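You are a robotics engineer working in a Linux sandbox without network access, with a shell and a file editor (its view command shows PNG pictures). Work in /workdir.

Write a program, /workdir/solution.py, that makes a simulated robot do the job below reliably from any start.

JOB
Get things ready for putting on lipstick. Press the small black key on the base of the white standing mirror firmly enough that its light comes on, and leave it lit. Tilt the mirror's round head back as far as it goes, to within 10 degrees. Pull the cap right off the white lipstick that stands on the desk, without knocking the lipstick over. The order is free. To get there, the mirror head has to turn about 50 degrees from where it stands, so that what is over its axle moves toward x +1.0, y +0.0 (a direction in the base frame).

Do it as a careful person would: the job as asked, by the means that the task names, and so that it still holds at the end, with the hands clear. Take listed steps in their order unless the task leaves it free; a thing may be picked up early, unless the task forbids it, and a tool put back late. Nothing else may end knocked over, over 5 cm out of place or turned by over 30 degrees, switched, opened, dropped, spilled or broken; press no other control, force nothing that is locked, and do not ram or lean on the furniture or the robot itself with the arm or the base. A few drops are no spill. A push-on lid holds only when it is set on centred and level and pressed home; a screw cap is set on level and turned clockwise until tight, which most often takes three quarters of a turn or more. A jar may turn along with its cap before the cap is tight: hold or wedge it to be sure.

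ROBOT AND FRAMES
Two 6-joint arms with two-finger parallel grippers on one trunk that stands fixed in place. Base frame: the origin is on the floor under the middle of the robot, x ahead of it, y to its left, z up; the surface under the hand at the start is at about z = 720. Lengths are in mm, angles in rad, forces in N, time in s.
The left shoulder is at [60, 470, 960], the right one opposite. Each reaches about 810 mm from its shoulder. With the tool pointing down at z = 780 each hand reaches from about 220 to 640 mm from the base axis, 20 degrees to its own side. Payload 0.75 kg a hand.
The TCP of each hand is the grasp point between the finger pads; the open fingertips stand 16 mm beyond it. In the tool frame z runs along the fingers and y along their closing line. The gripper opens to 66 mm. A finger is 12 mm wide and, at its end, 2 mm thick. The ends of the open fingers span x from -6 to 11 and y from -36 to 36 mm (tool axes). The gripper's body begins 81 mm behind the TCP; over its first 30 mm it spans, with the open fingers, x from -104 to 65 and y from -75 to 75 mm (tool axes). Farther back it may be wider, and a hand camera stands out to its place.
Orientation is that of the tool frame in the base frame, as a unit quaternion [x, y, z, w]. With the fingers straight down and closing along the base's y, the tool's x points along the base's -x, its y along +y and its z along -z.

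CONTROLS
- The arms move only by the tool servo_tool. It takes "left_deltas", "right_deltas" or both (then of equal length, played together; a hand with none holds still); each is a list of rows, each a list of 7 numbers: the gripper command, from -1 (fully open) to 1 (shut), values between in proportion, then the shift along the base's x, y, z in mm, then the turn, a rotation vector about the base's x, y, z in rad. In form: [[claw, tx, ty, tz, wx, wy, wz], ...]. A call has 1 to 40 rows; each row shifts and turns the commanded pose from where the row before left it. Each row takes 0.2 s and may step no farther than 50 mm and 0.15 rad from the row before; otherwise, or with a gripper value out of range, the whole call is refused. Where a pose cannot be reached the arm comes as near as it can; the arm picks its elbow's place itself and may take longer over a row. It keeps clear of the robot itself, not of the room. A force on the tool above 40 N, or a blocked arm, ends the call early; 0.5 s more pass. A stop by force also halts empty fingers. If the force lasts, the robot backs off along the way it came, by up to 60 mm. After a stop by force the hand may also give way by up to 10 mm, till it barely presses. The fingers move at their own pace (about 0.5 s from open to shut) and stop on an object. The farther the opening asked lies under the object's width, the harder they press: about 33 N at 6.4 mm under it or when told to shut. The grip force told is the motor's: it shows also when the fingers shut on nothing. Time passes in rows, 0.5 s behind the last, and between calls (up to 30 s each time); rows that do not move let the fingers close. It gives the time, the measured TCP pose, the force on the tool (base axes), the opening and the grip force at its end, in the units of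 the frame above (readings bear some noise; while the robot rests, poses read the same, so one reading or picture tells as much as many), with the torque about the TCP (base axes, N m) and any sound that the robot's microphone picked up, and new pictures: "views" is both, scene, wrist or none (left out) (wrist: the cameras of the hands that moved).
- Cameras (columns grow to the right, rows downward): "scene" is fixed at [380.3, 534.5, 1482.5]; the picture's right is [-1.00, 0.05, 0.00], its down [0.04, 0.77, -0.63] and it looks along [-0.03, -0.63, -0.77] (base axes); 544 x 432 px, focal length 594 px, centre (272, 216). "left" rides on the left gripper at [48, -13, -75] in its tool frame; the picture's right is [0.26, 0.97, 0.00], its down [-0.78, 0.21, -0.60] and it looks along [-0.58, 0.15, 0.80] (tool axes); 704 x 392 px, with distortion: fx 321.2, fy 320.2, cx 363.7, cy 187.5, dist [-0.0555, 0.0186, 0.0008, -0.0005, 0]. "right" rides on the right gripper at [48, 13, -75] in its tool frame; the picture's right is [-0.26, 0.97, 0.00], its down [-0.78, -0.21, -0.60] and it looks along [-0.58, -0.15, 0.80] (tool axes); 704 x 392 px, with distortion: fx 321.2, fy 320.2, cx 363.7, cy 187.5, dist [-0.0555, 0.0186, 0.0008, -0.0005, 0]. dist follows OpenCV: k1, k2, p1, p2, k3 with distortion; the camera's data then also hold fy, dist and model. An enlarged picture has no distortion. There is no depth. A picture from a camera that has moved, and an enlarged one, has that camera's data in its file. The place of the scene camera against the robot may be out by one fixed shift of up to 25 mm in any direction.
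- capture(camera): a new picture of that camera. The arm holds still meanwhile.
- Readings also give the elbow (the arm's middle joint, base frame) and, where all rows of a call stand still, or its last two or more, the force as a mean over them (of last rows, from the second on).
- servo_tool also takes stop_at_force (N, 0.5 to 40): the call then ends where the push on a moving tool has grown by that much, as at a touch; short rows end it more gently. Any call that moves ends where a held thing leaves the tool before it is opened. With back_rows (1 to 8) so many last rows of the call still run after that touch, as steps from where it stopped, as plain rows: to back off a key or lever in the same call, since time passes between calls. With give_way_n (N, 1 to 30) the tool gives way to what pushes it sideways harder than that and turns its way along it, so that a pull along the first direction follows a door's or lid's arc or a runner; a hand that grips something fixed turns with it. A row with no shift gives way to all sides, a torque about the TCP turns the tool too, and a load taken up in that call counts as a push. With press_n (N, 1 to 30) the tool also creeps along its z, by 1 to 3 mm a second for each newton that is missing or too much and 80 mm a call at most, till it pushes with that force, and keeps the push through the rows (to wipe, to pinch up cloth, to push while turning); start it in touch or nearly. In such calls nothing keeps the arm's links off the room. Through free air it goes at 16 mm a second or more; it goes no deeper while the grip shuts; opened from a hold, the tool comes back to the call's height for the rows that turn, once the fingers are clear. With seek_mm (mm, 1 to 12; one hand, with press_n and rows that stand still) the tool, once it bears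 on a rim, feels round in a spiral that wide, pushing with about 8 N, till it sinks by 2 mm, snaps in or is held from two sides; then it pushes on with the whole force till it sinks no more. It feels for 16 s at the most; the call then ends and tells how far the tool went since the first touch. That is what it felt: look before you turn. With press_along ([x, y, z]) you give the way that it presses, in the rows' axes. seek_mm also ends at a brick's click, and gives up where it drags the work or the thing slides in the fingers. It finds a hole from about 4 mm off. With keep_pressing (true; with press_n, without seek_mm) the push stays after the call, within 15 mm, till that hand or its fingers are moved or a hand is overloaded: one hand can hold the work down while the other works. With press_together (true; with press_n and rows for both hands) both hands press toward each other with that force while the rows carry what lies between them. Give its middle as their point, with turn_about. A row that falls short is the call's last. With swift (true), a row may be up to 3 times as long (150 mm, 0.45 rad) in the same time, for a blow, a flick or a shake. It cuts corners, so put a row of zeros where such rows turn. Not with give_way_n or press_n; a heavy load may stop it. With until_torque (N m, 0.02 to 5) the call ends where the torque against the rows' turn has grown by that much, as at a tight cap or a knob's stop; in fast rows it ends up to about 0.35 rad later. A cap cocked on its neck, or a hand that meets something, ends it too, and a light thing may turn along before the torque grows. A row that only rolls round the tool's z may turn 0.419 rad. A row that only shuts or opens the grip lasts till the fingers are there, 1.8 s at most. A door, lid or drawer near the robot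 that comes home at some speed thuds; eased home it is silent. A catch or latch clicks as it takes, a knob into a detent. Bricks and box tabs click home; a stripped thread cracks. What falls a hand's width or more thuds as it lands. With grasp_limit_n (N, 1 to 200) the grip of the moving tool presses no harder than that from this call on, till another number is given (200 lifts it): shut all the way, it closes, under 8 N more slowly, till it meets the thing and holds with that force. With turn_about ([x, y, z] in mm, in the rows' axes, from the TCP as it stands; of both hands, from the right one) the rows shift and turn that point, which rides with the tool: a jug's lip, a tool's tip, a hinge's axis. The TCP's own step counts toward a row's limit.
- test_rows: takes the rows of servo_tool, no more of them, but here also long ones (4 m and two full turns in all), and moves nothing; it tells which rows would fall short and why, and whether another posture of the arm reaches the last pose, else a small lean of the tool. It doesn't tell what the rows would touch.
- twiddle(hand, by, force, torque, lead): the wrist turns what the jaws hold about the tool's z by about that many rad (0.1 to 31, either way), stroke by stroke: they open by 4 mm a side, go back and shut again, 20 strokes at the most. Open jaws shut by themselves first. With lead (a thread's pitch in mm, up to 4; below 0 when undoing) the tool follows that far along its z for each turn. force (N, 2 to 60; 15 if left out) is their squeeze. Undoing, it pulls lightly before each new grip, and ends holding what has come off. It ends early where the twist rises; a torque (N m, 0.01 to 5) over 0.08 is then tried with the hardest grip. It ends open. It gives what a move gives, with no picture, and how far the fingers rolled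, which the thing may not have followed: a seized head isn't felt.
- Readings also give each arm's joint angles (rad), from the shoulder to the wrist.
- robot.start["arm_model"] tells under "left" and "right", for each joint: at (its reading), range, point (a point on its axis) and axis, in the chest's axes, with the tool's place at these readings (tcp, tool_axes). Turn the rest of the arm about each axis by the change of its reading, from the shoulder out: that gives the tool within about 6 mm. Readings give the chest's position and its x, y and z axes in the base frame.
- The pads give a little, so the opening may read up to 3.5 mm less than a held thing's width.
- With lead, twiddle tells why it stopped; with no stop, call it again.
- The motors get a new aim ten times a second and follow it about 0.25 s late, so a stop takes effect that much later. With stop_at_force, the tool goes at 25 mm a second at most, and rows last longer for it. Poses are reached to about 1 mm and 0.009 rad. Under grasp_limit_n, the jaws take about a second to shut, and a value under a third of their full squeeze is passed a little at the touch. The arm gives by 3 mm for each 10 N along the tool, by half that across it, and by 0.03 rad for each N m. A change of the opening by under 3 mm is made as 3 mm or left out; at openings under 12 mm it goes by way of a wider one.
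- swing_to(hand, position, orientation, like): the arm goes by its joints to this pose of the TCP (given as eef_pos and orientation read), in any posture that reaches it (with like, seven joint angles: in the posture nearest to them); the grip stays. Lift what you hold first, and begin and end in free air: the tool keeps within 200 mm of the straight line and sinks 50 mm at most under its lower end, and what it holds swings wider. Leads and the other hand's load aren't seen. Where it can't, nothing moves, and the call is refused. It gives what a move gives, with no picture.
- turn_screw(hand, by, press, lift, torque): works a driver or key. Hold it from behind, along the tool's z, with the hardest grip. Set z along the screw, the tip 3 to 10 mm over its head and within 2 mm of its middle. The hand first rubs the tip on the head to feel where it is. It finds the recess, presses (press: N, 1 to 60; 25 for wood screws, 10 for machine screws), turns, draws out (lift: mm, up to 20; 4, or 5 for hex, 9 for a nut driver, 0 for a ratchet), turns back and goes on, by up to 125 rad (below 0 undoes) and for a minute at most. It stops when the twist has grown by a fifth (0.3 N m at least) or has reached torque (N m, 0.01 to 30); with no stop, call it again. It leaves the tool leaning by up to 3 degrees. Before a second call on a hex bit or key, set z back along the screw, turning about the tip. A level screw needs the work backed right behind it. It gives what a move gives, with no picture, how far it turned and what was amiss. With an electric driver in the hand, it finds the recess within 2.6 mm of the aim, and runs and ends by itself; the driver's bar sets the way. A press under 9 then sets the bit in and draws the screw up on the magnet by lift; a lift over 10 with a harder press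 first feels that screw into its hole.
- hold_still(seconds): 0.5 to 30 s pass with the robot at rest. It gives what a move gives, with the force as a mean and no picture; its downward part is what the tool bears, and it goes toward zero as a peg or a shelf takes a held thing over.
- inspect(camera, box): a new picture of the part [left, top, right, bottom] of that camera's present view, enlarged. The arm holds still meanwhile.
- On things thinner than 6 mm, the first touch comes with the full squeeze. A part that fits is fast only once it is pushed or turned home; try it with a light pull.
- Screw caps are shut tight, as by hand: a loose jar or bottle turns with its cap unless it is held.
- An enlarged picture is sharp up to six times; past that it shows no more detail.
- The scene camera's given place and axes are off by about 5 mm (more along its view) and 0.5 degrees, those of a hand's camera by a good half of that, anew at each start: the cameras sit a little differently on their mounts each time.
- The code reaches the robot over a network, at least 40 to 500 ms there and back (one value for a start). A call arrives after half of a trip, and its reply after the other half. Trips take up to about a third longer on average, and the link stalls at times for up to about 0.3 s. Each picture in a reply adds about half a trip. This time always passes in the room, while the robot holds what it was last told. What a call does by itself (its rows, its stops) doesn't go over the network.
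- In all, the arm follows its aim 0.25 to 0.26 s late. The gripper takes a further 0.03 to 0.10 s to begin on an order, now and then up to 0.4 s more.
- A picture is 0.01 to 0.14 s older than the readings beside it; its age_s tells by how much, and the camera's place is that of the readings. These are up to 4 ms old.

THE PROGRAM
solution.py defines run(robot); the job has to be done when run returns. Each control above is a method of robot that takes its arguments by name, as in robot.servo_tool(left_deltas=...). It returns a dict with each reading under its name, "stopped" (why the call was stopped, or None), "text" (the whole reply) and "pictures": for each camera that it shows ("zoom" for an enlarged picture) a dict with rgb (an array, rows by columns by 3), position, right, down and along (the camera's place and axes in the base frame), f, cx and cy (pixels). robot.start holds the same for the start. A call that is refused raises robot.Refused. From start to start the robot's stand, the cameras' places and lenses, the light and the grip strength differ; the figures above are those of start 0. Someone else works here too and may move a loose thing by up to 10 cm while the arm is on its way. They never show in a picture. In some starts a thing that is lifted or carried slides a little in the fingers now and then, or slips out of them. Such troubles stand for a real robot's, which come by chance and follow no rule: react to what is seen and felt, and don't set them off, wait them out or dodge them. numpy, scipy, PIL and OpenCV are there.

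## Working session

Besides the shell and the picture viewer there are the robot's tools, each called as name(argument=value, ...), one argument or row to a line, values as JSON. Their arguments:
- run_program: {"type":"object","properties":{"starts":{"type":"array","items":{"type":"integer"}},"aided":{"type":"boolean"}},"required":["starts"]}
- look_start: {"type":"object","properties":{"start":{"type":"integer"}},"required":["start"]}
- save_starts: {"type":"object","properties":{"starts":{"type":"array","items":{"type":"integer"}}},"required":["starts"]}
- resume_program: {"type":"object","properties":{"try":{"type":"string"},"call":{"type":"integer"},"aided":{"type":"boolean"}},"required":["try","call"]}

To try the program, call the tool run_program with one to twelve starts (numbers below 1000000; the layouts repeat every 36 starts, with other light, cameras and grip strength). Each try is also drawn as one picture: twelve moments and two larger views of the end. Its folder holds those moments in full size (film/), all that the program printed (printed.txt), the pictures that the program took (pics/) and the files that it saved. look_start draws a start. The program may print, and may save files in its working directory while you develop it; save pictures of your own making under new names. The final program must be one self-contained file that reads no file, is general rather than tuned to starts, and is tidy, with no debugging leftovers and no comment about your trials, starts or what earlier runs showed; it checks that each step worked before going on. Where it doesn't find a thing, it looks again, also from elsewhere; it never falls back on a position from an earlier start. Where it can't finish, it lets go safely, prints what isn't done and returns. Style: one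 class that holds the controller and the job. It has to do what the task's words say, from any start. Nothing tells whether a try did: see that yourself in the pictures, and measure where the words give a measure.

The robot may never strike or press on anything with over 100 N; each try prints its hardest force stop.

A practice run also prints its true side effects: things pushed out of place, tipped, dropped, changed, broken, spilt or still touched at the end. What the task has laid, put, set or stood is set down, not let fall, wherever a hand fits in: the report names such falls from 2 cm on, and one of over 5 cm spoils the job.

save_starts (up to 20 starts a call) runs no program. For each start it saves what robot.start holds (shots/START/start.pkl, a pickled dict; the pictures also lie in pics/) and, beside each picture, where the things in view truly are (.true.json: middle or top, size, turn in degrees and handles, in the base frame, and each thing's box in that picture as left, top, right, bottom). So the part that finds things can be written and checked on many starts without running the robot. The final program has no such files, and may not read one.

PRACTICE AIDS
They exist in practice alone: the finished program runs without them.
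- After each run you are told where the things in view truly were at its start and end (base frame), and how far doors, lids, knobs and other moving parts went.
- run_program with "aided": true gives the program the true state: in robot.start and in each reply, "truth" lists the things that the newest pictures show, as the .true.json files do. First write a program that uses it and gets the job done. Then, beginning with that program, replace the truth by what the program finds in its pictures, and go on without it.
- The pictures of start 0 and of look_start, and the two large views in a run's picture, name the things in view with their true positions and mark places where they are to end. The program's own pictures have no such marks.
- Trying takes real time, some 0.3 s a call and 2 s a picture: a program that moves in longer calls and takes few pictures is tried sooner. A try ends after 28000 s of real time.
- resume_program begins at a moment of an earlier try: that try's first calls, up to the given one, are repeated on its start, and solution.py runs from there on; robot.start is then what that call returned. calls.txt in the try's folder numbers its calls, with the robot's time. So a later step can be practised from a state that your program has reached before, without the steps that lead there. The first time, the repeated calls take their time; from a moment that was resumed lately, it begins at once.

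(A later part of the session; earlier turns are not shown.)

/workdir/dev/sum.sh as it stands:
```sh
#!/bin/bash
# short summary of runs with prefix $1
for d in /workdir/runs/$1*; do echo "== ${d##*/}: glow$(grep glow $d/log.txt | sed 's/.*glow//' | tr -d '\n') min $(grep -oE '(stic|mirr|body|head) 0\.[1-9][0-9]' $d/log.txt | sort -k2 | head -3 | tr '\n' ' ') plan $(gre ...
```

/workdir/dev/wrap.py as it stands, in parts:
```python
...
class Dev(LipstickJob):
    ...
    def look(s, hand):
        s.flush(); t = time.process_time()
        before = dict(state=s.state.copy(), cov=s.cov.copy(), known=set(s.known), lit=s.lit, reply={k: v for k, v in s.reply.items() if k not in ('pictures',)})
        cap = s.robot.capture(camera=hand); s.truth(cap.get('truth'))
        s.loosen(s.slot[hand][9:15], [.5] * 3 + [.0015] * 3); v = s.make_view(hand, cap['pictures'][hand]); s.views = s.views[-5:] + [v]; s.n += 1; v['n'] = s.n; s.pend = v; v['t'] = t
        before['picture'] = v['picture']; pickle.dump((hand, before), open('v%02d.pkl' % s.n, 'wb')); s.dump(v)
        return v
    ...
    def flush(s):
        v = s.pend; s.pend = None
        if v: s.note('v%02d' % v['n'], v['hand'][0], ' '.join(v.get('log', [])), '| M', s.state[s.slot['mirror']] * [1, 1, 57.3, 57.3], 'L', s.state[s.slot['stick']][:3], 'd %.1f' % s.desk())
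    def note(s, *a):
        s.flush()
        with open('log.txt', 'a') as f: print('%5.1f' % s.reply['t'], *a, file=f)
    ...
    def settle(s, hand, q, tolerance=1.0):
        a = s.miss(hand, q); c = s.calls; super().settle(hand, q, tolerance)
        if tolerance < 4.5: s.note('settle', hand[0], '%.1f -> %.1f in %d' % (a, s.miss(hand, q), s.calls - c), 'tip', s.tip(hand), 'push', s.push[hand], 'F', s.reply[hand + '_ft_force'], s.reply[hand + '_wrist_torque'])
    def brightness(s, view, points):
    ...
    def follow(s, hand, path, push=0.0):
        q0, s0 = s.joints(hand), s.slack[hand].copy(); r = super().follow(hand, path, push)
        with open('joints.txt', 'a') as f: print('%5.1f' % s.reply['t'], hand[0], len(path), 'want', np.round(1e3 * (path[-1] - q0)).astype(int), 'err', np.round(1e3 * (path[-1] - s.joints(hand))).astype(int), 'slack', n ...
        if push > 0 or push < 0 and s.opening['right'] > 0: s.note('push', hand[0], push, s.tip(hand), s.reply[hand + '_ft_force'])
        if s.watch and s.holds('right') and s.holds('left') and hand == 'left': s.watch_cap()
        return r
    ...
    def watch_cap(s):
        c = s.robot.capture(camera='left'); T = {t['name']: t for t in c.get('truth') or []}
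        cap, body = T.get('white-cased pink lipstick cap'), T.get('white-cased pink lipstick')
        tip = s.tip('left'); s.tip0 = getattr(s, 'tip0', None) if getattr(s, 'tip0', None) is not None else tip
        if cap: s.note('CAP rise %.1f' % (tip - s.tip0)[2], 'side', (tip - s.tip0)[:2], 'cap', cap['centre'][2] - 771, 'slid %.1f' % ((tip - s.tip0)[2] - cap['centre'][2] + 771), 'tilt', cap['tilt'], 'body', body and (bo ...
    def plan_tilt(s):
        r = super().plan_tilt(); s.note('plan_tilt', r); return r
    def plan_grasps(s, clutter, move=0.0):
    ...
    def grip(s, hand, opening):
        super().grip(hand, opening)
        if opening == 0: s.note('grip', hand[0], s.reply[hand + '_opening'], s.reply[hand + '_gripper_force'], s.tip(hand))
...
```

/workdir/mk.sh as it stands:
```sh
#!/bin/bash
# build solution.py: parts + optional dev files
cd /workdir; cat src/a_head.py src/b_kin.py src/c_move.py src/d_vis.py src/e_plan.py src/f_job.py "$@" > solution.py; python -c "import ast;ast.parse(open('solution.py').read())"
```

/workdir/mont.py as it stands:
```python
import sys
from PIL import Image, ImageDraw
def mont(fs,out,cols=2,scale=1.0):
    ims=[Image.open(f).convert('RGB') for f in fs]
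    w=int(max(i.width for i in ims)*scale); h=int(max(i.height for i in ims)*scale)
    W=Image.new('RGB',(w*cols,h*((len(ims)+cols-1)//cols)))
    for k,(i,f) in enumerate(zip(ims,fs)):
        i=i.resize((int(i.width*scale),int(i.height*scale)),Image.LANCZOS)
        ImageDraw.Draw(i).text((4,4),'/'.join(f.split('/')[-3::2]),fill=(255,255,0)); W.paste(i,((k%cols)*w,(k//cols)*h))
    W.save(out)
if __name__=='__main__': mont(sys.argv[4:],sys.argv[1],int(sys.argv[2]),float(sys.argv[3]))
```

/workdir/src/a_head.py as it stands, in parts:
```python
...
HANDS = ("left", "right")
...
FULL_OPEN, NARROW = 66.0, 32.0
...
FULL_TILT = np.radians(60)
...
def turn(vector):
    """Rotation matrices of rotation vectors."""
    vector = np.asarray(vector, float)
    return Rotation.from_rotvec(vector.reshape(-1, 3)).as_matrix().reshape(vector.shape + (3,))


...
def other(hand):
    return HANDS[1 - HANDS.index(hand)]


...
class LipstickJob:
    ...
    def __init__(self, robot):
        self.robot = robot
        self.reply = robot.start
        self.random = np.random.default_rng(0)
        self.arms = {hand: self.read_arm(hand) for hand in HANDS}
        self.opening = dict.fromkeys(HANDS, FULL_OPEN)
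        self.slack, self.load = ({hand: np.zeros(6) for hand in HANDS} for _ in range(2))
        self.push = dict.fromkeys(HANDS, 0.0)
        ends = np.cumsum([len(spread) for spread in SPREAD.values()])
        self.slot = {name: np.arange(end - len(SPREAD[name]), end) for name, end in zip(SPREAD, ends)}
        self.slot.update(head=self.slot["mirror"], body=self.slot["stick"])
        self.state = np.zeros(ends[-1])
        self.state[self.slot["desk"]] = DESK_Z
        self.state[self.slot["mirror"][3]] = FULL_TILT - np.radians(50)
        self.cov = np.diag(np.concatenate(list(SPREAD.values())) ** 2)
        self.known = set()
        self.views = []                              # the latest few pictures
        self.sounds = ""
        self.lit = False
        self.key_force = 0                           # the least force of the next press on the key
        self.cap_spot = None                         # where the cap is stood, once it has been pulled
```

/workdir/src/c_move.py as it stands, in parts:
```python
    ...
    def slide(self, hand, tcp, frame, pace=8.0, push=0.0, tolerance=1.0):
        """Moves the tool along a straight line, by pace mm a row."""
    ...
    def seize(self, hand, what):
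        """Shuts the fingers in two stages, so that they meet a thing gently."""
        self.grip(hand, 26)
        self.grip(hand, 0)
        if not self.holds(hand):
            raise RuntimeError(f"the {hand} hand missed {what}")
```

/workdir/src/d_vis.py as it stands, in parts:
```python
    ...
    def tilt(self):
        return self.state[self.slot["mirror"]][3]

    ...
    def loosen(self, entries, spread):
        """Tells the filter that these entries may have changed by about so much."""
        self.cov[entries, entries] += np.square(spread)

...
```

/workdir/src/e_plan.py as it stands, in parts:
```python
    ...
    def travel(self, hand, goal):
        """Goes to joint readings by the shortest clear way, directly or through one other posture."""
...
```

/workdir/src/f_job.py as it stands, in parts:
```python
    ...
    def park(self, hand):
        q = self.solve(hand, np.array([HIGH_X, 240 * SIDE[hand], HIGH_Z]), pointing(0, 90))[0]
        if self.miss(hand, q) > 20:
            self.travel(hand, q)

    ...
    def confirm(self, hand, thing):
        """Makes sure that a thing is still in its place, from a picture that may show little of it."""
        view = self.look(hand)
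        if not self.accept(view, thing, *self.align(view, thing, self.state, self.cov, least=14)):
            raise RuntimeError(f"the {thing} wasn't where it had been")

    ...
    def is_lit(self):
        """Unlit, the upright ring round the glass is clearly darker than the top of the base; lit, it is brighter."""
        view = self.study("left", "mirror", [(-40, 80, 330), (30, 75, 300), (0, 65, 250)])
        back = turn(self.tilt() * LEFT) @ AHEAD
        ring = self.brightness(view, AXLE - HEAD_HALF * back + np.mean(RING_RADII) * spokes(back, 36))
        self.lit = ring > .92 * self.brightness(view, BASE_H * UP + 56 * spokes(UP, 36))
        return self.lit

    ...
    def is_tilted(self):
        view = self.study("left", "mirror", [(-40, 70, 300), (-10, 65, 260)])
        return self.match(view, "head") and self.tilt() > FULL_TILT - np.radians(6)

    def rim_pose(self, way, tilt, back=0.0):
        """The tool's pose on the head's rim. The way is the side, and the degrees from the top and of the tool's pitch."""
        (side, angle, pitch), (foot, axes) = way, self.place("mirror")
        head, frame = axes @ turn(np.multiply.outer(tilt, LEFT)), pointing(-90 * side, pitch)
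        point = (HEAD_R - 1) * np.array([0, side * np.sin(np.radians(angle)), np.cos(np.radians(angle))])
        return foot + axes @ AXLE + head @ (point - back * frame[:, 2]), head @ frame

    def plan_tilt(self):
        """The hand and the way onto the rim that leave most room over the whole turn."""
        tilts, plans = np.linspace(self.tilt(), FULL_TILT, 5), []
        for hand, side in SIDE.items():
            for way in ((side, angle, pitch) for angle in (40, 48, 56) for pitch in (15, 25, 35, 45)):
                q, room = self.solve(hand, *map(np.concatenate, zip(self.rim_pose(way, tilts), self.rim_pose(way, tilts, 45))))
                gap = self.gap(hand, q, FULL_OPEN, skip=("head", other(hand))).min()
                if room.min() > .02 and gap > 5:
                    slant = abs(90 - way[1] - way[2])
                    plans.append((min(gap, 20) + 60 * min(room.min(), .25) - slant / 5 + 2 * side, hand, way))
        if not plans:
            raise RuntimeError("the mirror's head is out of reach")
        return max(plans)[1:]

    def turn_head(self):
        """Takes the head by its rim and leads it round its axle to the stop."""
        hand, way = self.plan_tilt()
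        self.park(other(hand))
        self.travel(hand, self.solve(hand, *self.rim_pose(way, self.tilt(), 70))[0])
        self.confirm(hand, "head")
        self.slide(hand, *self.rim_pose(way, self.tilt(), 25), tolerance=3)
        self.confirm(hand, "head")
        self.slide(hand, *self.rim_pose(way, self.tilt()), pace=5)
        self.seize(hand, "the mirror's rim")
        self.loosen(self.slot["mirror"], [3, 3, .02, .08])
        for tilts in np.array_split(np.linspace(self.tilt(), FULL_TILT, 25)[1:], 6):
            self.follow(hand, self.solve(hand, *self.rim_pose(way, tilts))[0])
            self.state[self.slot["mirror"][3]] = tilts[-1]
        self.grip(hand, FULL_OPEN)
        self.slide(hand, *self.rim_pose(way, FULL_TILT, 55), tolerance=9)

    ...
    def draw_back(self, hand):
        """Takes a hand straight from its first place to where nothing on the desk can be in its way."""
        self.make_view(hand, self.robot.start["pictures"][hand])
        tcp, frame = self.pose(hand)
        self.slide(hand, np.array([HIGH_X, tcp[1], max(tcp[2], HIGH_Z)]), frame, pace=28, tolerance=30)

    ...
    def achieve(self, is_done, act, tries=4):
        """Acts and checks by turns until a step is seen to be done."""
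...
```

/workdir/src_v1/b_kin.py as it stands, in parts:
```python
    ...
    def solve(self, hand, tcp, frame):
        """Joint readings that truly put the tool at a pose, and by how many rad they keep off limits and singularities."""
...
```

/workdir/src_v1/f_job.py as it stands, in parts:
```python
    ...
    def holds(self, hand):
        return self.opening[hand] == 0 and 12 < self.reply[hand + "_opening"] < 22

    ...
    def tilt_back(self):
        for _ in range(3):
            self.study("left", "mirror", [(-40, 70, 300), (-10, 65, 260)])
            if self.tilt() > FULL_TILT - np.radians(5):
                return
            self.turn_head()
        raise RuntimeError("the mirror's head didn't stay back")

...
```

```bash
cd /workdir && dev/sum.sh 022; echo; tail -32 runs/022_start277778/log.txt | cut -c1-190; echo; tail -16 runs/022_start277778/joints.txt | cut -c1-200
```

```text
== 022_start114569: glow 124 189 231 167 min mirr 0.36 head 0.48 stic 0.74  plan  34.4 [75 35] [-35  42] slid -1.5 0.4  tilt 1 views 30
223.1 MOVED lighted mirror [430. 180. 831.] -> [425. 180. 831.] -89.0 0
== 022_start277778: glow 146 215 254 217 min mirr 0.74 mirr 0.78 stic 0.79  plan  35.8 [70 35] [-45  30] slid -0.6 3.2  tilt 4 views 38
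254.9 MOVED lighted mirror [430.  80. 831.] -> [425.  84. 831.] -88.0 0
== 022_start310101: glow 127 194 255 194 min mirr 0.40 head 0.74 stic 0.75  plan  33.9 [75 35] [-40  42] slid -0.8 1.4  tilt 2 views 30
== 022_start321212: glow 127 199 255 202 min mirr 0.71 head 0.76 stic 0.80  plan  35.5 [70 35] [-45  36] slid -1.1 3.6  tilt 5 views 30
== 022_start332323: glow 131 208 254 207 min mirr 0.80 body 0.83 mirr 0.83  plan  30.8 [75 35] [-40  42] slid -1.9 0.6  tilt 3 views 30
== 022_start343434: glow 118 190 231 184 min head 0.56 mirr 0.77 mirr 0.79  plan  32.6 [75 35] [-40  42] slid -3.8 -1.7  tilt 2 views 30
189.2 MOVED lighted mirror [430. 130. 831.] -> [426. 132. 831.] -92.0 0
== 022_start5: glow 150 238 255 216 min stic 0.67 stic 0.79 stic 0.80  plan  29.6 [65 35] [-40  30] slid -1.2 0.7  tilt 1 views 30
== 022_start81234: glow 127 197 250 198 min head 0.73 stic 0.83 mirr 0.84  plan  37.2 [70 35] [-40  36] slid -2.5 0.1  tilt 2 views 30
203.7 MOVED white-cased pink lipstick [ 420. -160.  735.] -> [ 425. -157.  735.] 1.0 0

149.9 v24 r body 0.90 | M [434.8  79.3  -0.3   9.9] L [ 424.9 -160.4    0.1] d 717.9
149.9 uncapped True
156.4 v25 l mirr 0.92 | M [434.9  79.3  -0.3   9.9] L [ 424.8 -160.7    0.1] d 718.1
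158.4 v26 l mirr 0.98 head 0.95 | M [434.9  79.3  -0.3   9.9] L [ 424.8 -160.7    0. ] d 718.2
158.4 plan_tilt ('left', (1, 56, 35))
163.0 v27 l head 0.97 | M [435.   79.2  -0.3   9.9] L [ 424.8 -160.9    0. ] d 718.0
166.5 settle l 6.5 -> 2.5 in 2 tip [442.  162.9 974.5] push 0.0 F [11.3, -4.6, -4.0] [0.0, -0.17, 0.39]
166.5 v28 l head 0.98 | M [435.   79.1  -0.4   9.9] L [ 424.8 -161.     0. ] d 717.9
170.1 settle l 1.9 -> 0.3 in 2 tip [441.5 142.9 961.5] push 0.0 F [-13.3, 4.4, 0.1] [-0.2, 0.26, -0.28]
172.9 grip l 17.8 21.6 [443.6 143.2 962.4]
190.1 v29 l mirr 0.93 | M [436.2  79.   -1.7  47.6] L [ 424.8 -161.    -0. ] d 717.9
192.6 v30 l mirr 0.92 head 0.98 | M [436.2  78.7  -1.8  47.7] L [ 424.7 -161.1   -0. ] d 717.9
192.6 plan_tilt ('left', (1, 56, 35))
197.7 v31 l head 0.84 | M [436.2  79.   -1.8  47.6] L [ 424.8 -161.1   -0. ] d 717.8
200.7 settle l 8.2 -> 2.6 in 1 tip [473.2 161.6 962.6] push 0.0 F [18.3, -4.7, -3.2] [-0.05, -0.22, 0.37]
200.7 v32 l head 0.96 | M [435.9  78.9  -1.9  47.6] L [ 424.7 -161.1   -0. ] d 717.8
202.7 settle l 0.5 -> 0.5 in 0 tip [463.7 141.7 951.1] push 0.0 F [23.3, -6.0, -3.0] [0.12, 0.18, -0.39]
205.4 grip l 17.8 21.0 [463.9 141.8 951.6]
222.9 v33 l mirr 0.91 | M [434.6  81.    0.1  52.6] L [ 424.7 -161.1   -0. ] d 717.8
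225.8 v34 l mirr 0.96 head 1.00 | M [433.8  81.    0.3  52.8] L [ 424.7 -161.1   -0.1] d 717.9
225.8 plan_tilt ('left', (1, 56, 35))
230.8 v35 l head 0.83 | M [433.5  81.1   0.3  52.8] L [ 424.7 -161.1   -0.1] d 718.0
233.8 settle l 4.3 -> 1.4 in 1 tip [472.3 164.4 957. ] push 0.0 F [20.6, -5.2, -4.5] [-0.19, 0.17, -0.19]
233.8 v36 l head 0.91 | M [433.3  81.2   0.1  52.9] L [ 424.7 -161.1   -0.1] d 717.8
235.8 settle l 0.7 -> 0.7 in 0 tip [460.9 144.7 948.7] push 0.0 F [22.5, -5.1, -4.4] [0.05, 0.16, -0.39]
238.6 grip l 17.8 21.2 [460.9 144.8 948.6]
254.9 MOVED mirror light key [388.  80. 738.] -> [383.  82. 738.] None None
254.9 MOVED mirror head [431.  80. 930.] -> [426.  84. 929.] None None
254.9 MOVED lighted mirror [430.  80. 831.] -> [425.  84. 831.] -88.0 0
254.9 v37 l mirr 0.90 | M [432.5  83.9   2.   53.8] L [ 424.7 -161.1   -0.1] d 717.7
257.9 v38 l mirr 0.97 head 1.00 | M [432.   83.4   2.   54.1] L [ 424.8 -161.1   -0.1] d 717.9
257.9 CLEAR

222.9 l 20 want [  739  -955  1075 -1292  -986  1098] err [ -1  -5  19  10 -33  16] slack [-2  9 -9 -4  7  7] [  1 -17   9   4  -7   7] miss 3.1
225.8 l 6 want [ 218  266 -183 -339   30  942] err [ -7  -6  -3  24 -10 -10] slack [  1 -17   9   4  -7   7] [-2 11 -9  4 -3 -3] miss 3.4
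230.8 l 18 want [ -997   535  -720  1608   841 -2157] err [ -1  -5 -17  -8   9 -13] slack [-2 11 -9  4 -3 -3] [-2 12 -9 -4  7 -7] miss 5.6
233.0 l 6 want [ 74 -35  94   8 -90 -58] err [ -1 -15   5 -11  -1   6] slack [-2 12 -9 -4  7 -7] [  1 -17   9  -4  -7  -1] miss 4.3
233.8 l 1 want [ -1 -15   5 -11  -1   6] err [-1 -3  0 -6  2  1] slack [  1 -17   9  -4  -7  -1] [ -2 -17   9  -4  -5   7] miss 1.4
235.8 l 5 want [ 42  -9  44   9 -44 -18] err [  0   6 -10  -3  10   6] slack [ -2 -17   9  -4  -5   7] [  2 -11  -1   1   3  -1] miss 0.7
239.9 l 4 want [ -1  17 -20   4  21  22] err [ 3  9 -5 10  5 14] slack [  2 -11  -1   1   3  -1] [ 0 17 -9  4  7  7] miss 2.3
241.3 l 4 want [  2  20 -16  17  15  31] err [ 2  4  0 -1  0  5] slack [ 0 17 -9  4  7  7] [-1 17 -9  3  7  7] miss 2.1
242.7 l 4 want [  1  15 -11   5  11  22] err [ 4  1  3 -9 -3  2] slack [-1 17 -9  3  7  7] [ 1 17 -6 -4  4  7] miss 3.3
244.1 l 4 want [ 3 11 -7 -2  7 19] err [ 3  6 -3 -7  3  7] slack [ 1 17 -6 -4  4  7] [ 0 17 -9 -3  7  7] miss 3.6
245.4 l 4 want [  2  17 -13   0  13  24] err [  6   3  -3 -16  -4   1] slack [ 0 17 -9 -3  7  7] [ 2 17 -9 -4  3  7] miss 4.4
246.8 l 4 want [  5  14 -13  -9   6  18] err [  5   3   1 -12  -5   1] slack [ 2 17 -9 -4  3  7] [ 2 17 -8 -4  2  7] miss 4.5
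250.8 l 7 want [ -87   44 -135  -32  109   60] err [  2  -3 -20  -4   9  26] slack [ 2 17 -8 -4  2  7] [-1 14 -9 -4  7  7] miss 5.7
254.9 l 15 want [  755  -897   955 -1290  -939  1153] err [  1  -1  22   3 -38  23] slack [-1 14 -9 -4  7  7] [  2 -17   9  -1  -7   7] miss 5.1
257.9 l 6 want [ 221  272 -177 -349   22  955] err [-11 -13   6  23 -24 -13] slack [  2 -17   9  -1  -7   7] [-2  4 -3  4 -7 -6] miss 3.6
260.7 l 9 want [-344 -407    5  480  572 -410] err [ -9  -9   7   7 -12 -11] slack [-2  4 -3  4 -7 -6] [ -2 -17   9   4  -5  -7] miss 1.5
```

```bash
cd /workdir && awk '$1>170 && $1<191' runs/022_start277778/joints.txt | cut -c1-200; cat dev/d5.py; python dev/d5.py 022; for d in runs/022*; do grep -E "head" $d/log.txt | grep "mirr" | tail -1 | cut -c1-90; done
```

```text
170.1 l 1 want [ -1   1  -3  -4  -1 -10] err [-1  0  1  3  2 -1] slack [-2 17  6  0  6 -3] [-2 17 -8 -1 -2 -7] miss 0.3
174.3 l 4 want [-17  75 -97 -11 116 142] err [ 0 12 -8 -1  8 30] slack [-2 17 -8 -1 -2 -7] [-2 17 -9 -4  7  7] miss 2.9
175.6 l 4 want [ -16   90 -107    3  113  157] err [ 5  3  4 -9 -8 -4] slack [-2 17 -9 -4  7  7] [ 2 17 -5 -4 -1  3] miss 4.8
177.0 l 4 want [ -8  83 -92   8  91 120] err [  6   2   4 -11  -8 -14] slack [ 2 17 -5 -4 -1  3] [ 2 17 -5 -4 -1 -7] miss 5.0
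178.4 l 4 want [ -5  83 -87  17  83 108] err [  4   1   8 -13 -13 -20] slack [ 2 17 -5 -4 -1 -7] [ 2 17 -1 -4 -6 -7] miss 5.7
179.8 l 4 want [ -5  81 -78  26  70 102] err [  4   1   9 -12 -16 -18] slack [ 2 17 -1 -4 -6 -7] [ 1 17  0 -4 -7 -7] miss 6.3
181.1 l 4 want [ -3  79 -69  36  57 103] err [  2   7  -1 -13  -7 -19] slack [ 1 17  0 -4 -7 -7] [-1 17 -9 -4  0 -7] miss 6.4
185.1 l 7 want [ -89   53 -145  -32  110   43] err [  2 -15 -26   6  10  39] slack [-1 17 -9 -4  0 -7] [-1  2 -9  2  7  7] miss 14.9
185.9 l 1 want [  2 -15 -26   6  10  39] err [  2 -15  -5   6   1  -1] slack [-1  2 -9  2  7  7] [  2 -17  -9   4   7   6] miss 9.5
190.1 l 15 want [  749  -923  1003 -1287  -952  1109] err [ -5  -5  32  15 -44  13] slack [  2 -17  -9   4   7   6] [ -2 -17   9   4  -7   7] miss 7.0
import re,glob,sys,numpy as np
np.set_printoptions(precision=0,suppress=True,linewidth=200)
PLAY=np.array([2.5,17,9,4,7,7])
for d in sorted(sum((glob.glob(f'/workdir/runs/{p}*') for p in sys.argv[1:]),[])):
    L=open(d+'/log.txt').read()
    if 'plan_tilt' not in L: continue
    m=re.findall(r'([\d.]+) grip l',L[L.rindex('plan_tilt'):])
    if not m: continue
    t0=float(m[0]); tot=np.zeros(6); n=0; back=None
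    for l in open(d+'/joints.txt'):
        t=float(l.split()[0])
        if t<=t0: continue
        a=[np.array(x.split(),float) for x in re.findall(r'\[([^\]]*)\]',l)]; k=int(l.split()[2])
        want,err,s0,s1=a; lead=np.clip(s0+12*want,-PLAY,PLAY)+err; f=lead-np.clip(lead,-PLAY,PLAY)
        if k>=7: back=f; miss=l.split()[-1]; break
        tot+=f; n+=1
    F=re.findall(r'F (\[[^\]]*\])',L[L.rindex('plan_tilt'):])[-1]
    M=re.findall(r'M \[([^\]]*)\]',L); 
    print(d[-7:],n,tot,'back',back,miss,F,'dM',np.array(M[-1].split(),float)-np.array(M[-3].split(),float))
t114569 6 [  3.  25. -10. -26.   1.  41.] back [-1.  0. -2.  0.  0. -4.] 2.0 [1.4, 0.6, -7.6] dM [-7.  0.  0. 48.]
t277778 6 [ 20.  26. -11. -25.   8.  30.] back [  0.   0. -20.  -4.   9.  26.] 5.7 [22.5, -5.1, -4.4] dM [-1.  2.  2.  1.]
t310101 6 [-1.  8. -9.  2.  7. 20.] back [-1.  1. -5. -2.  2.  0.] 1.0 [-15.2, 2.4, -0.2] dM [-0.  2. -0. 50.]
t321212 6 [ -1.  12. -16.   0.   5.  16.] back [ 0.  0.  0. -2.  1. -5.] 1.1 [-2.0, -0.3, -7.9] dM [-1.  1. -0. 50.]
t332323 6 [ -1.   9. -14.   0.  13.  30.] back [  0.   0.   0.  -9.   0. -26.] 2.5 [-12.7, 1.8, -2.1] dM [ 0.  1.  0. 50.]
t343434 6 [ -2.  10. -22.   5.  20.  36.] back [ 0.  0.  0. -4.  3.  0.] 1.5 [2.2, -1.0, 7.0] dM [-3.  1. -1. 48.]
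_start5 6 [ -3.   7. -24.   9.  21.  15.] back [ 0.  0.  0. -8.  1.  0.] 2.0 [2.4, 0.6, 6.2] dM [-2. -1. -1. 50.]
rt81234 6 [  0.  10. -12.   0.   7.  12.] back [0. 0. 0. 0. 0. 0.] 1.7 [-14.0, 4.3, -0.2] dM [-1.  1. -0. 50.]
227.2 v30 l mirr 0.83 head 0.86 | M [423.4 190.9   2.   57.8] L [424.7 -48.8   0.9] d 720.
257.9 v38 l mirr 0.97 head 1.00 | M [432.   83.4   2.   54.1] L [ 424.8 -161.1   -0.1] d 7
197.8 v30 l mirr 0.93 head 1.00 | M [428.4 130.   -0.9  60. ] L [ 418.  -111.3    0.7] d 7
222.4 v30 l mirr 0.94 head 1.00 | M [430.6  81.1  -0.6  59.8] L [ 423. -160.    1.] d 717.
204.5 v30 l mirr 0.91 head 0.99 | M [434.1 131.8  -0.2  59.6] L [ 425.6 -107.3    1.1] d 7
193.0 v30 l mirr 0.88 head 1.00 | M [421.1 120.6  -3.3  57.5] L [ 408.1 -119.7    0.6] d 7
238.5 v30 l mirr 0.91 head 1.00 | M [441.7 191.7   0.6  59.4] L [437.7 -44.2   0.2] d 720.
258.1 v30 l mirr 0.92 head 1.00 | M [422.6  86.9   0.3  59.6] L [ 422.2 -149.6    0.1] d 7
```

```bash
cd /workdir && cat > dev/x5.py <<'EOF'
class Tilt(Dev):
    def report(s, tag, hand):
        c = s.robot.capture(camera='scene'); T = {t['name']: t for t in c.get('truth') or []}
        m, h, k = T.get('lighted mirror'), T.get('mirror head'), T.get('mirror light key')
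        if not getattr(s, 'shown', 0): s.shown = 1; s.note(m, h)
        f = s.robot.hold_still(seconds=.5)
        s.note('ARC', tag, 'mirror', m and (m['centre'], m.get('yaw'), m.get('tilt')), 'head', h and {a: b for a, b in h.items() if a in ('centre', 'angle', 'value', 'turned_to', 'joint', 'at')}, 'key', k and k['centre'], 'open', s.reply[hand + '_opening'], 'F', f[hand + '_ft_force'], f[hand + '_wrist_torque'])
        cv2.imwrite('arc_%s_%d.jpg' % (tag, s.n), c['pictures']['scene']['rgb'][..., ::-1])
    def turn_head(self):
        hand, way = self.plan_tilt()
        self.park(other(hand))
        self.travel(hand, self.solve(hand, *self.rim_pose(way, self.tilt(), 70))[0])
        self.confirm(hand, "head")
        self.slide(hand, *self.rim_pose(way, self.tilt(), 25), tolerance=3)
        self.confirm(hand, "head")
        self.slide(hand, *self.rim_pose(way, self.tilt()), pace=5)
        self.seize(hand, "the mirror's rim")
        self.report('grip', hand)
        self.loosen(self.slot["mirror"], [3, 3, .02, .08])
        for tilts in np.array_split(np.linspace(self.tilt(), FULL_TILT, 25)[1:], 6):
            self.follow(hand, self.solve(hand, *self.rim_pose(way, tilts))[0])
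            self.state[self.slot["mirror"][3]] = tilts[-1]
            self.report('%.0f' % np.degrees(tilts[-1]), hand)
        self.grip(hand, FULL_OPEN)
        self.report('open', hand)
        self.slide(hand, *self.rim_pose(way, FULL_TILT, 55), tolerance=9)
        self.report('back', hand)
def run(robot):
    j = Tilt(robot)
    try:
        for hand in HANDS: j.draw_back(hand)
        j.is_lit()
        j.achieve(j.is_tilted, j.turn_head, 1)
    finally:
        j.flush()
EOF
./mk.sh dev/wrap.py dev/x5.py
```

```text
(no output)
```

run_program(
  starts=[277778,343434],
  aided=true,
)

```text
start 277778: the program ran to its end; ended at 65 s after 57 calls; force stops 0; side effects: none; picture: runs/023_start277778/film.png
truly, at the start (base frame, mm): mirror light key middle [388.0, 80.0, 738.0], slid to -0.0 (shut 0.0, open 2.0); mirror head middle [431.0, 80.0, 930.0], turned to 10.0 degrees (shut -10.0, open 60.0); white-cased pink lipstick middle [420.0, -160.0, 735.0], turned 0.0 degrees; lighted mirror middle [430.0, 80.0, 831.0], turned -90.0 degrees; lid middle [500.0, 330.0, 847.0], turned 80.0 degrees; white-cased pink lipstick cap middle [420.0, -160.0, 771.0], turned 0.0 degrees; micellar water bottle middle [500.0, 330.0, 786.0], turned 80.0 degrees; foundation brush middle [600.0, 311.0, 804.0], turned -9.0 degrees; blending brush middle [582.0, 359.0, 804.0], turned -130.0 degrees; powder brush middle [560.0, 220.0, 736.0], turned 4.0 degrees; lipstick stand middle [525.0, -80.0, 739.0], turned 0.0 degrees; foundation pump middle [625.0, -72.0, 826.0], slid to -0.0 (shut 0.0, open 5.0); eyeshadow brush middle [633.0, 350.0, 804.0], turned 110.0 degrees; tumbler middle [605.0, 340.0, 766.0], turned 0.0 degrees
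truly, at the end (base frame, mm): mirror light key middle [388.0, 83.0, 738.0], slid to -0.0 (shut 0.0, open 2.0); mirror head middle [431.0, 82.0, 929.0], turned to 48.3 degrees (shut -10.0, open 60.0); white-cased pink lipstick middle [420.0, -160.0, 735.0], turned 0.0 degrees; lighted mirror middle [430.0, 82.0, 831.0], turned -91.0 degrees; white-cased pink lipstick cap middle [420.0, -160.0, 771.0], turned 0.0 degrees; lid middle [500.0, 330.0, 847.0], turned 80.0 degrees; lipstick stand middle [525.0, -80.0, 739.0], turned 0.0 degrees; micellar water bottle middle [500.0, 330.0, 786.0], turned 80.0 degrees; powder brush middle [560.0, 220.0, 736.0], turned 4.0 degrees; foundation brush middle [600.0, 311.0, 804.0], turned -9.0 degrees; foundation bottle middle [625.0, -70.0, 767.0], turned 0.0 degrees; white basket middle [550.0, -260.0, 748.0], turned 3.0 degrees; tumbler middle [605.0, 340.0, 766.0], turned 0.0 degrees; eyeshadow brush middle [633.0, 350.0, 804.0], turned 110.0 degrees
truly, parts that move: mirror light key slides from 0 (shut) to 2 (open) mm: -0 at the start, -0 to -0 on the way, -0 at the end; mirror head turns from -10 (shut) to 60 (open) degrees: 10 at the start, 10 to 48.3 on the way, 48.3 at the end; foundation pump slides from 0 (shut) to 5 (open) mm: -0 at the start, -0 to -0 on the way, -0 at the end; face drawer slides from 0 (shut) to 320 (open) mm: 0 at the start, 0 to 0 on the way, 0 at the end; eye drawer slides from 0 (shut) to 320 (open) mm: 0 at the start, 0 to 0 on the way, 0 at the end

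start 343434: the program ran to its end; ended at 64 s after 55 calls; force stops 0; side effects: none; picture: runs/023_start343434/film.png
truly, at the start (base frame, mm): mirror light key middle [388.0, 130.0, 738.0], slid to -0.0 (shut 0.0, open 2.0); mirror head middle [431.0, 130.0, 930.0], turned to 10.0 degrees (shut -10.0, open 60.0); white-cased pink lipstick middle [420.0, -110.0, 735.0], turned 0.0 degrees; lid middle [500.0, 380.0, 847.0], turned 80.0 degrees; micellar water bottle middle [500.0, 380.0, 786.0], turned 80.0 degrees; lighted mirror middle [430.0, 130.0, 831.0], turned -90.0 degrees; foundation brush middle [600.0, 361.0, 804.0], turned -9.0 degrees; blending brush middle [582.0, 409.0, 804.0], turned -130.0 degrees; white-cased pink lipstick cap middle [420.0, -110.0, 771.0], turned 0.0 degrees; eyeshadow brush middle [633.0, 400.0, 804.0], turned 110.0 degrees; powder brush middle [560.0, 270.0, 736.0], turned 4.0 degrees; tumbler middle [605.0, 390.0, 766.0], turned 0.0 degrees; dip dish middle [510.0, 490.0, 735.0], turned 0.0 degrees; lid middle [615.0, 510.0, 768.0], turned 70.0 degrees; makeup sponge middle [490.0, 575.0, 731.0]; lipstick stand middle [525.0, -30.0, 739.0], turned 0.0 degrees
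truly, at the end (base frame, mm): mirror light key middle [387.0, 131.0, 738.0], slid to -0.0 (shut 0.0, open 2.0); mirror head middle [430.0, 130.0, 929.0], turned to 58.5 degrees (shut -10.0, open 60.0); white-cased pink lipstick middle [420.0, -110.0, 735.0], turned 0.0 degrees; lighted mirror middle [429.0, 130.0, 831.0], turned -90.0 degrees; white-cased pink lipstick cap middle [420.0, -110.0, 771.0], turned 0.0 degrees; lipstick stand middle [525.0, -30.0, 739.0], turned 0.0 degrees; micellar water bottle middle [500.0, 380.0, 786.0], turned 80.0 degrees; powder brush middle [560.0, 270.0, 736.0], turned 4.0 degrees; foundation brush middle [600.0, 361.0, 804.0], turned -9.0 degrees; foundation bottle middle [625.0, -20.0, 767.0], turned 0.0 degrees; white basket middle [550.0, -210.0, 748.0], turned 3.0 degrees; tumbler middle [605.0, 390.0, 766.0], turned 0.0 degrees; eyeshadow brush middle [633.0, 400.0, 804.0], turned 110.0 degrees
truly, parts that move: mirror light key slides from 0 (shut) to 2 (open) mm: -0 at the start, -0 to -0 on the way, -0 at the end; mirror head turns from -10 (shut) to 60 (open) degrees: 10 at the start, 10 to 58.5 on the way, 58.5 at the end; foundation pump slides from 0 (shut) to 5 (open) mm: -0 at the start, -0 to -0 on the way, -0 at the end; face drawer slides from 0 (shut) to 320 (open) mm: 0 at the start, 0 to 0 on the way, 0 at the end; eye drawer slides from 0 (shut) to 320 (open) mm: 0 at the start, 0 to 0 on the way, 0 at the end
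```

```bash
cd /workdir && for d in runs/023*; do grep -E "ARC|name|plan_tilt|head" $d/log.txt | cut -c1-420; echo; done; python mont.py v/a.png 3 1 $(ls -tr runs/023_start277778/arc_*.jpg)
```

```text
 19.0 v06 l mirr 0.95 head 0.97 | M [435.5  79.1  -0.8   9.9] L [0. 0. 0.] d 718.4
 19.0 plan_tilt ('left', (1, 56, 35))
 23.3 v07 l head 0.99 | M [435.9  78.7  -1.    9.9] L [0. 0. 0.] d 717.4
 26.9 v08 l head 0.81 | M [435.6  78.5  -0.9   9.9] L [0. 0. 0.] d 718.3
 33.7 {'name': 'lighted mirror', 'centre': [429.0, 81.0, 831.0], 'size': [242.0, 132.0, 222.0], 'yaw': -90.0, 'tilt': 0, 'foot_top_z': [720.0, 942.0]} {'name': 'mirror head', 'centre': [431.0, 81.0, 930.0], 'moves': 'turns', 'axis': [0.0, 1.0, 0.0], 'pivot': [429.0, 81.0, 930.0], 'now': 10.0, 'shut_open': [-10.0, 60.0]}
 33.7 ARC grip mirror ([429.0, 81.0, 831.0], -90.0, 0) head {'centre': [431.0, 81.0, 930.0]} key [387.0, 80.0, 738.0] open 18.2 F [1.8, -2.3, 0.9] [-0.05, -0.29, 0.53]
 36.2 ARC 18 mirror ([433.0, 81.0, 833.0], -91.0, 2) head {'centre': [438.0, 80.0, 932.0]} key [388.0, 82.0, 741.0] open 18.9 F [-13.4, 3.1, -0.3] [0.14, -0.94, 0.25]
 38.8 ARC 27 mirror ([436.0, 81.0, 834.0], -90.0, 3) head {'centre': [442.0, 80.0, 933.0]} key [389.0, 81.0, 743.0] open 21.7 F [-14.9, 5.8, 1.5] [0.01, -0.97, 0.44]
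 41.3 ARC 35 mirror ([434.0, 80.0, 834.0], -90.0, 2) head {'centre': [440.0, 80.0, 932.0]} key [388.0, 81.0, 742.0] open 21.7 F [-16.1, 5.7, 3.5] [0.14, -0.95, 0.35]
 43.9 ARC 43 mirror ([434.0, 81.0, 834.0], -90.0, 2) head {'centre': [439.0, 80.0, 932.0]} key [388.0, 81.0, 742.0] open 21.7 F [-17.3, 5.1, 5.7] [0.11, -0.82, 0.32]
 46.5 ARC 52 mirror ([433.0, 80.0, 833.0], -90.0, 2) head {'centre': [438.0, 80.0, 931.0]} key [388.0, 81.0, 741.0] open 22.0 F [-17.5, 6.0, 7.5] [0.02, -0.69, 0.26]
 49.0 ARC 60 mirror ([432.0, 82.0, 832.0], -91.0, 1) head {'centre': [435.0, 82.0, 930.0]} key [388.0, 83.0, 740.0] open 21.7 F [-18.9, 6.3, 11.5] [0.03, -0.49, 0.23]
 52.0 ARC open mirror ([430.0, 82.0, 831.0], -91.0, 0) head {'centre': [431.0, 82.0, 929.0]} key [388.0, 83.0, 738.0] open 65.5 F [-3.6, 1.1, -0.7] [0.09, -0.07, 0.03]
 55.9 ARC back mirror ([430.0, 82.0, 831.0], -91.0, 0) head {'centre': [431.0, 82.0, 929.0]} key [388.0, 83.0, 738.0] open 65.5 F [-5.9, 0.9, -5.0] [0.2, -0.2, 0.31]
 64.7 v10 l mirr 0.96 head 1.00 | M [435.7  80.   -2.1  48.4] L [0. 0. 0.] d 718.4

 20.5 v06 l mirr 0.97 head 1.00 | M [425.  119.4  -1.5   9.9] L [0. 0. 0.] d 717.7
 20.5 plan_tilt ('left', (1, 56, 35))
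 24.9 v07 l head 0.97 | M [425.  119.4  -1.8   9.9] L [0. 0. 0.] d 716.4
 28.4 v08 l head 0.60 | M [424.9 119.2  -1.9  10. ] L [0. 0. 0.] d 716.5
 34.1 {'name': 'lighted mirror', 'centre': [430.0, 130.0, 831.0], 'size': [242.0, 132.0, 222.0], 'yaw': -90.0, 'tilt': 0, 'foot_top_z': [720.0, 942.0]} {'name': 'mirror head', 'centre': [431.0, 130.0, 930.0], 'moves': 'turns', 'axis': [0.0, 1.0, 0.0], 'pivot': [430.0, 130.0, 930.0], 'now': 10.0, 'shut_open': [-10.0, 60.0]}
 34.1 ARC grip mirror ([430.0, 130.0, 831.0], -90.0, 0) head {'centre': [431.0, 130.0, 930.0]} key [388.0, 130.0, 738.0] open 17.6 F [-13.0, 2.7, 0.1] [0.25, -0.25, 0.21]
 36.6 ARC 18 mirror ([431.0, 131.0, 831.0], -91.0, 0) head {'centre': [432.0, 131.0, 930.0]} key [389.0, 132.0, 738.0] open 17.6 F [-14.3, 2.4, 0.0] [-0.24, -0.83, 0.36]
 39.2 ARC 27 mirror ([430.0, 131.0, 831.0], -91.0, 0) head {'centre': [431.0, 131.0, 929.0]} key [388.0, 131.0, 738.0] open 17.6 F [-13.7, 2.9, 0.0] [-0.01, -0.85, 0.31]
 41.8 ARC 35 mirror ([429.0, 131.0, 831.0], -91.0, 0) head {'centre': [431.0, 131.0, 929.0]} key [387.0, 131.0, 738.0] open 17.6 F [-13.1, 2.3, 1.0] [0.32, -0.74, 0.2]
 44.3 ARC 43 mirror ([430.0, 131.0, 831.0], -90.0, 0) head {'centre': [431.0, 131.0, 929.0]} key [387.0, 131.0, 738.0] open 17.6 F [-18.4, 4.0, 0.6] [0.5, -0.84, 0.26]
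 46.9 ARC 52 mirror ([430.0, 130.0, 831.0], -91.0, 0) head {'centre': [432.0, 130.0, 929.0]} key [388.0, 131.0, 738.0] open 17.6 F [-18.4, 4.4, -0.1] [0.26, -0.87, 0.31]
 49.5 ARC 60 mirror ([430.0, 130.0, 831.0], -90.0, 0) head {'centre': [431.0, 130.0, 929.0]} key [387.0, 131.0, 738.0] open 17.6 F [-19.5, 4.1, 1.1] [0.36, -0.89, 0.28]
 52.0 ARC open mirror ([429.0, 130.0, 831.0], -90.0, 0) head {'centre': [430.0, 130.0, 929.0]} key [387.0, 131.0, 738.0] open 65.9 F [-11.2, 3.1, 2.5] [0.11, -0.04, 0.05]
 55.2 ARC back mirror ([429.0, 130.0, 831.0], -90.0, 0) head {'centre': [430.0, 130.0, 929.0]} key [387.0, 131.0, 738.0] open 65.9 F [-23.0, 1.8, 0.3] [-0.07, -0.22, 0.41]
 63.8 v10 l mirr 0.96 head 1.00 | M [425.9 119.9  -2.2  58.7] L [0. 0. 0.] d 716.2
```

```bash
cd /workdir && python - <<'EOF'
import re
p='src/f_job.py'; s=open(p).read()
s=s.replace('''    def plan_tilt(self):
        """The hand and the way onto the rim that leave most room over the whole turn."""
        tilts, plans = np.linspace(self.tilt(), FULL_TILT, 5), []
''','''    def plan_tilt(self, goal):
        """The hand and the way onto the rim that leave most room over the whole turn."""
        tilts, plans = np.linspace(self.tilt(), goal, 5), []
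''')
s=s.replace('''        """Takes the head by its rim and leads it round its axle to the stop."""
        hand, way = self.plan_tilt()
''','''        """Takes the head by its rim and leads it round its axle to the stop, bearing down to steady the stand.

        A stiff head twists in the fingers and lags, so a further turn goes on by about as much as the last fell short.
        """
        goal = FULL_TILT
        if self.tilt_goal is not None:
            goal += min(.8 * (self.tilt_goal - self.tilt()), np.radians(12))
        hand, way = self.plan_tilt(goal)
''')
s=s.replace('''        self.loosen(self.slot["mirror"], [3, 3, .02, .08])
        for tilts in np.array_split(np.linspace(self.tilt(), FULL_TILT, 25)[1:], 6):
            self.follow(hand, self.solve(hand, *self.rim_pose(way, tilts))[0])
            self.state[self.slot["mirror"][3]] = tilts[-1]
''','''        self.loosen(self.slot["mirror"], [3, 3, .02, .08])
        self.tilt_goal = goal
        for tilts in np.array_split(np.linspace(self.tilt(), goal, 25)[1:], 6):
            self.follow(hand, self.solve(hand, *self.rim_pose(way, tilts))[0], push=-6)
            self.state[self.slot["mirror"][3]] = min(tilts[-1], FULL_TILT)
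''')
s=s.replace("self.tilt() > FULL_TILT - np.radians(6)","self.tilt() > FULL_TILT - np.radians(5)")
open(p,'w').write(s)
p='src/a_head.py'; s=open(p).read()
s=s.replace('''        self.cap_spot = None                         # where the cap is stood, once it has been pulled
''','''        self.cap_spot = None                         # where the cap is stood, once it has been pulled
        self.tilt_goal = None                        # how far the hand went when it last turned the mirror's head
''')
open(p,'w').write(s)
p='dev/wrap.py'; s=open(p).read()
s=s.replace('''    def plan_tilt(s):
        r = super().plan_tilt(); s.note('plan_tilt', r); return r''','''    def plan_tilt(s, goal):
        r = super().plan_tilt(goal); s.note('plan_tilt', r, '%.1f' % np.degrees(goal)); return r''')
open(p,'w').write(s)
EOF
cat > dev/x5.py <<'EOF'
class Tilt(Dev):
    def report(s, tag, hand):
        c = s.robot.capture(camera='scene'); T = {t['name']: t for t in c.get('truth') or []}
        m, h, k = T.get('lighted mirror'), T.get('mirror head'), T.get('mirror light key')
        s.note('ARC', tag, 'mirror', m and (m['centre'], m.get('yaw'), m.get('tilt')), 'head', h and h['now'], 'open', s.reply[hand + '_opening'], s.reply[hand + '_gripper_force'], 'F', s.reply[hand + '_ft_force'], s.reply[hand + '_wrist_torque'])
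    def follow(s, hand, path, push=0.0):
        super().follow(hand, path, push)
        if s.holds(hand): s.report('arc', hand)
    def grip(s, hand, opening):
        super().grip(hand, opening)
        if opening != 26: s.report('grip', hand)
def run(robot):
    j = Tilt(robot)
    try:
        for hand in HANDS: j.draw_back(hand)
        j.is_lit()
        j.achieve(j.is_tilted, j.turn_head, 3)
    finally:
        j.flush()
EOF
./mk.sh dev/wrap.py dev/x5.py; for d in runs/0[12]*; do echo $(grep -m1 "grip l" $d/log.txt 2>/dev/null| awk '{print $5}') ${d##*start}; done | sort -n | awk 'NF==2' | uniq | head -12
```

```text
15.4 277778
17.5 288889
17.6 12
17.7 4004
18.1 17
18.2 136789
18.9 92345
19.0 4
19.2 81234
19.4 1001
19.4 81234
19.5 19
```

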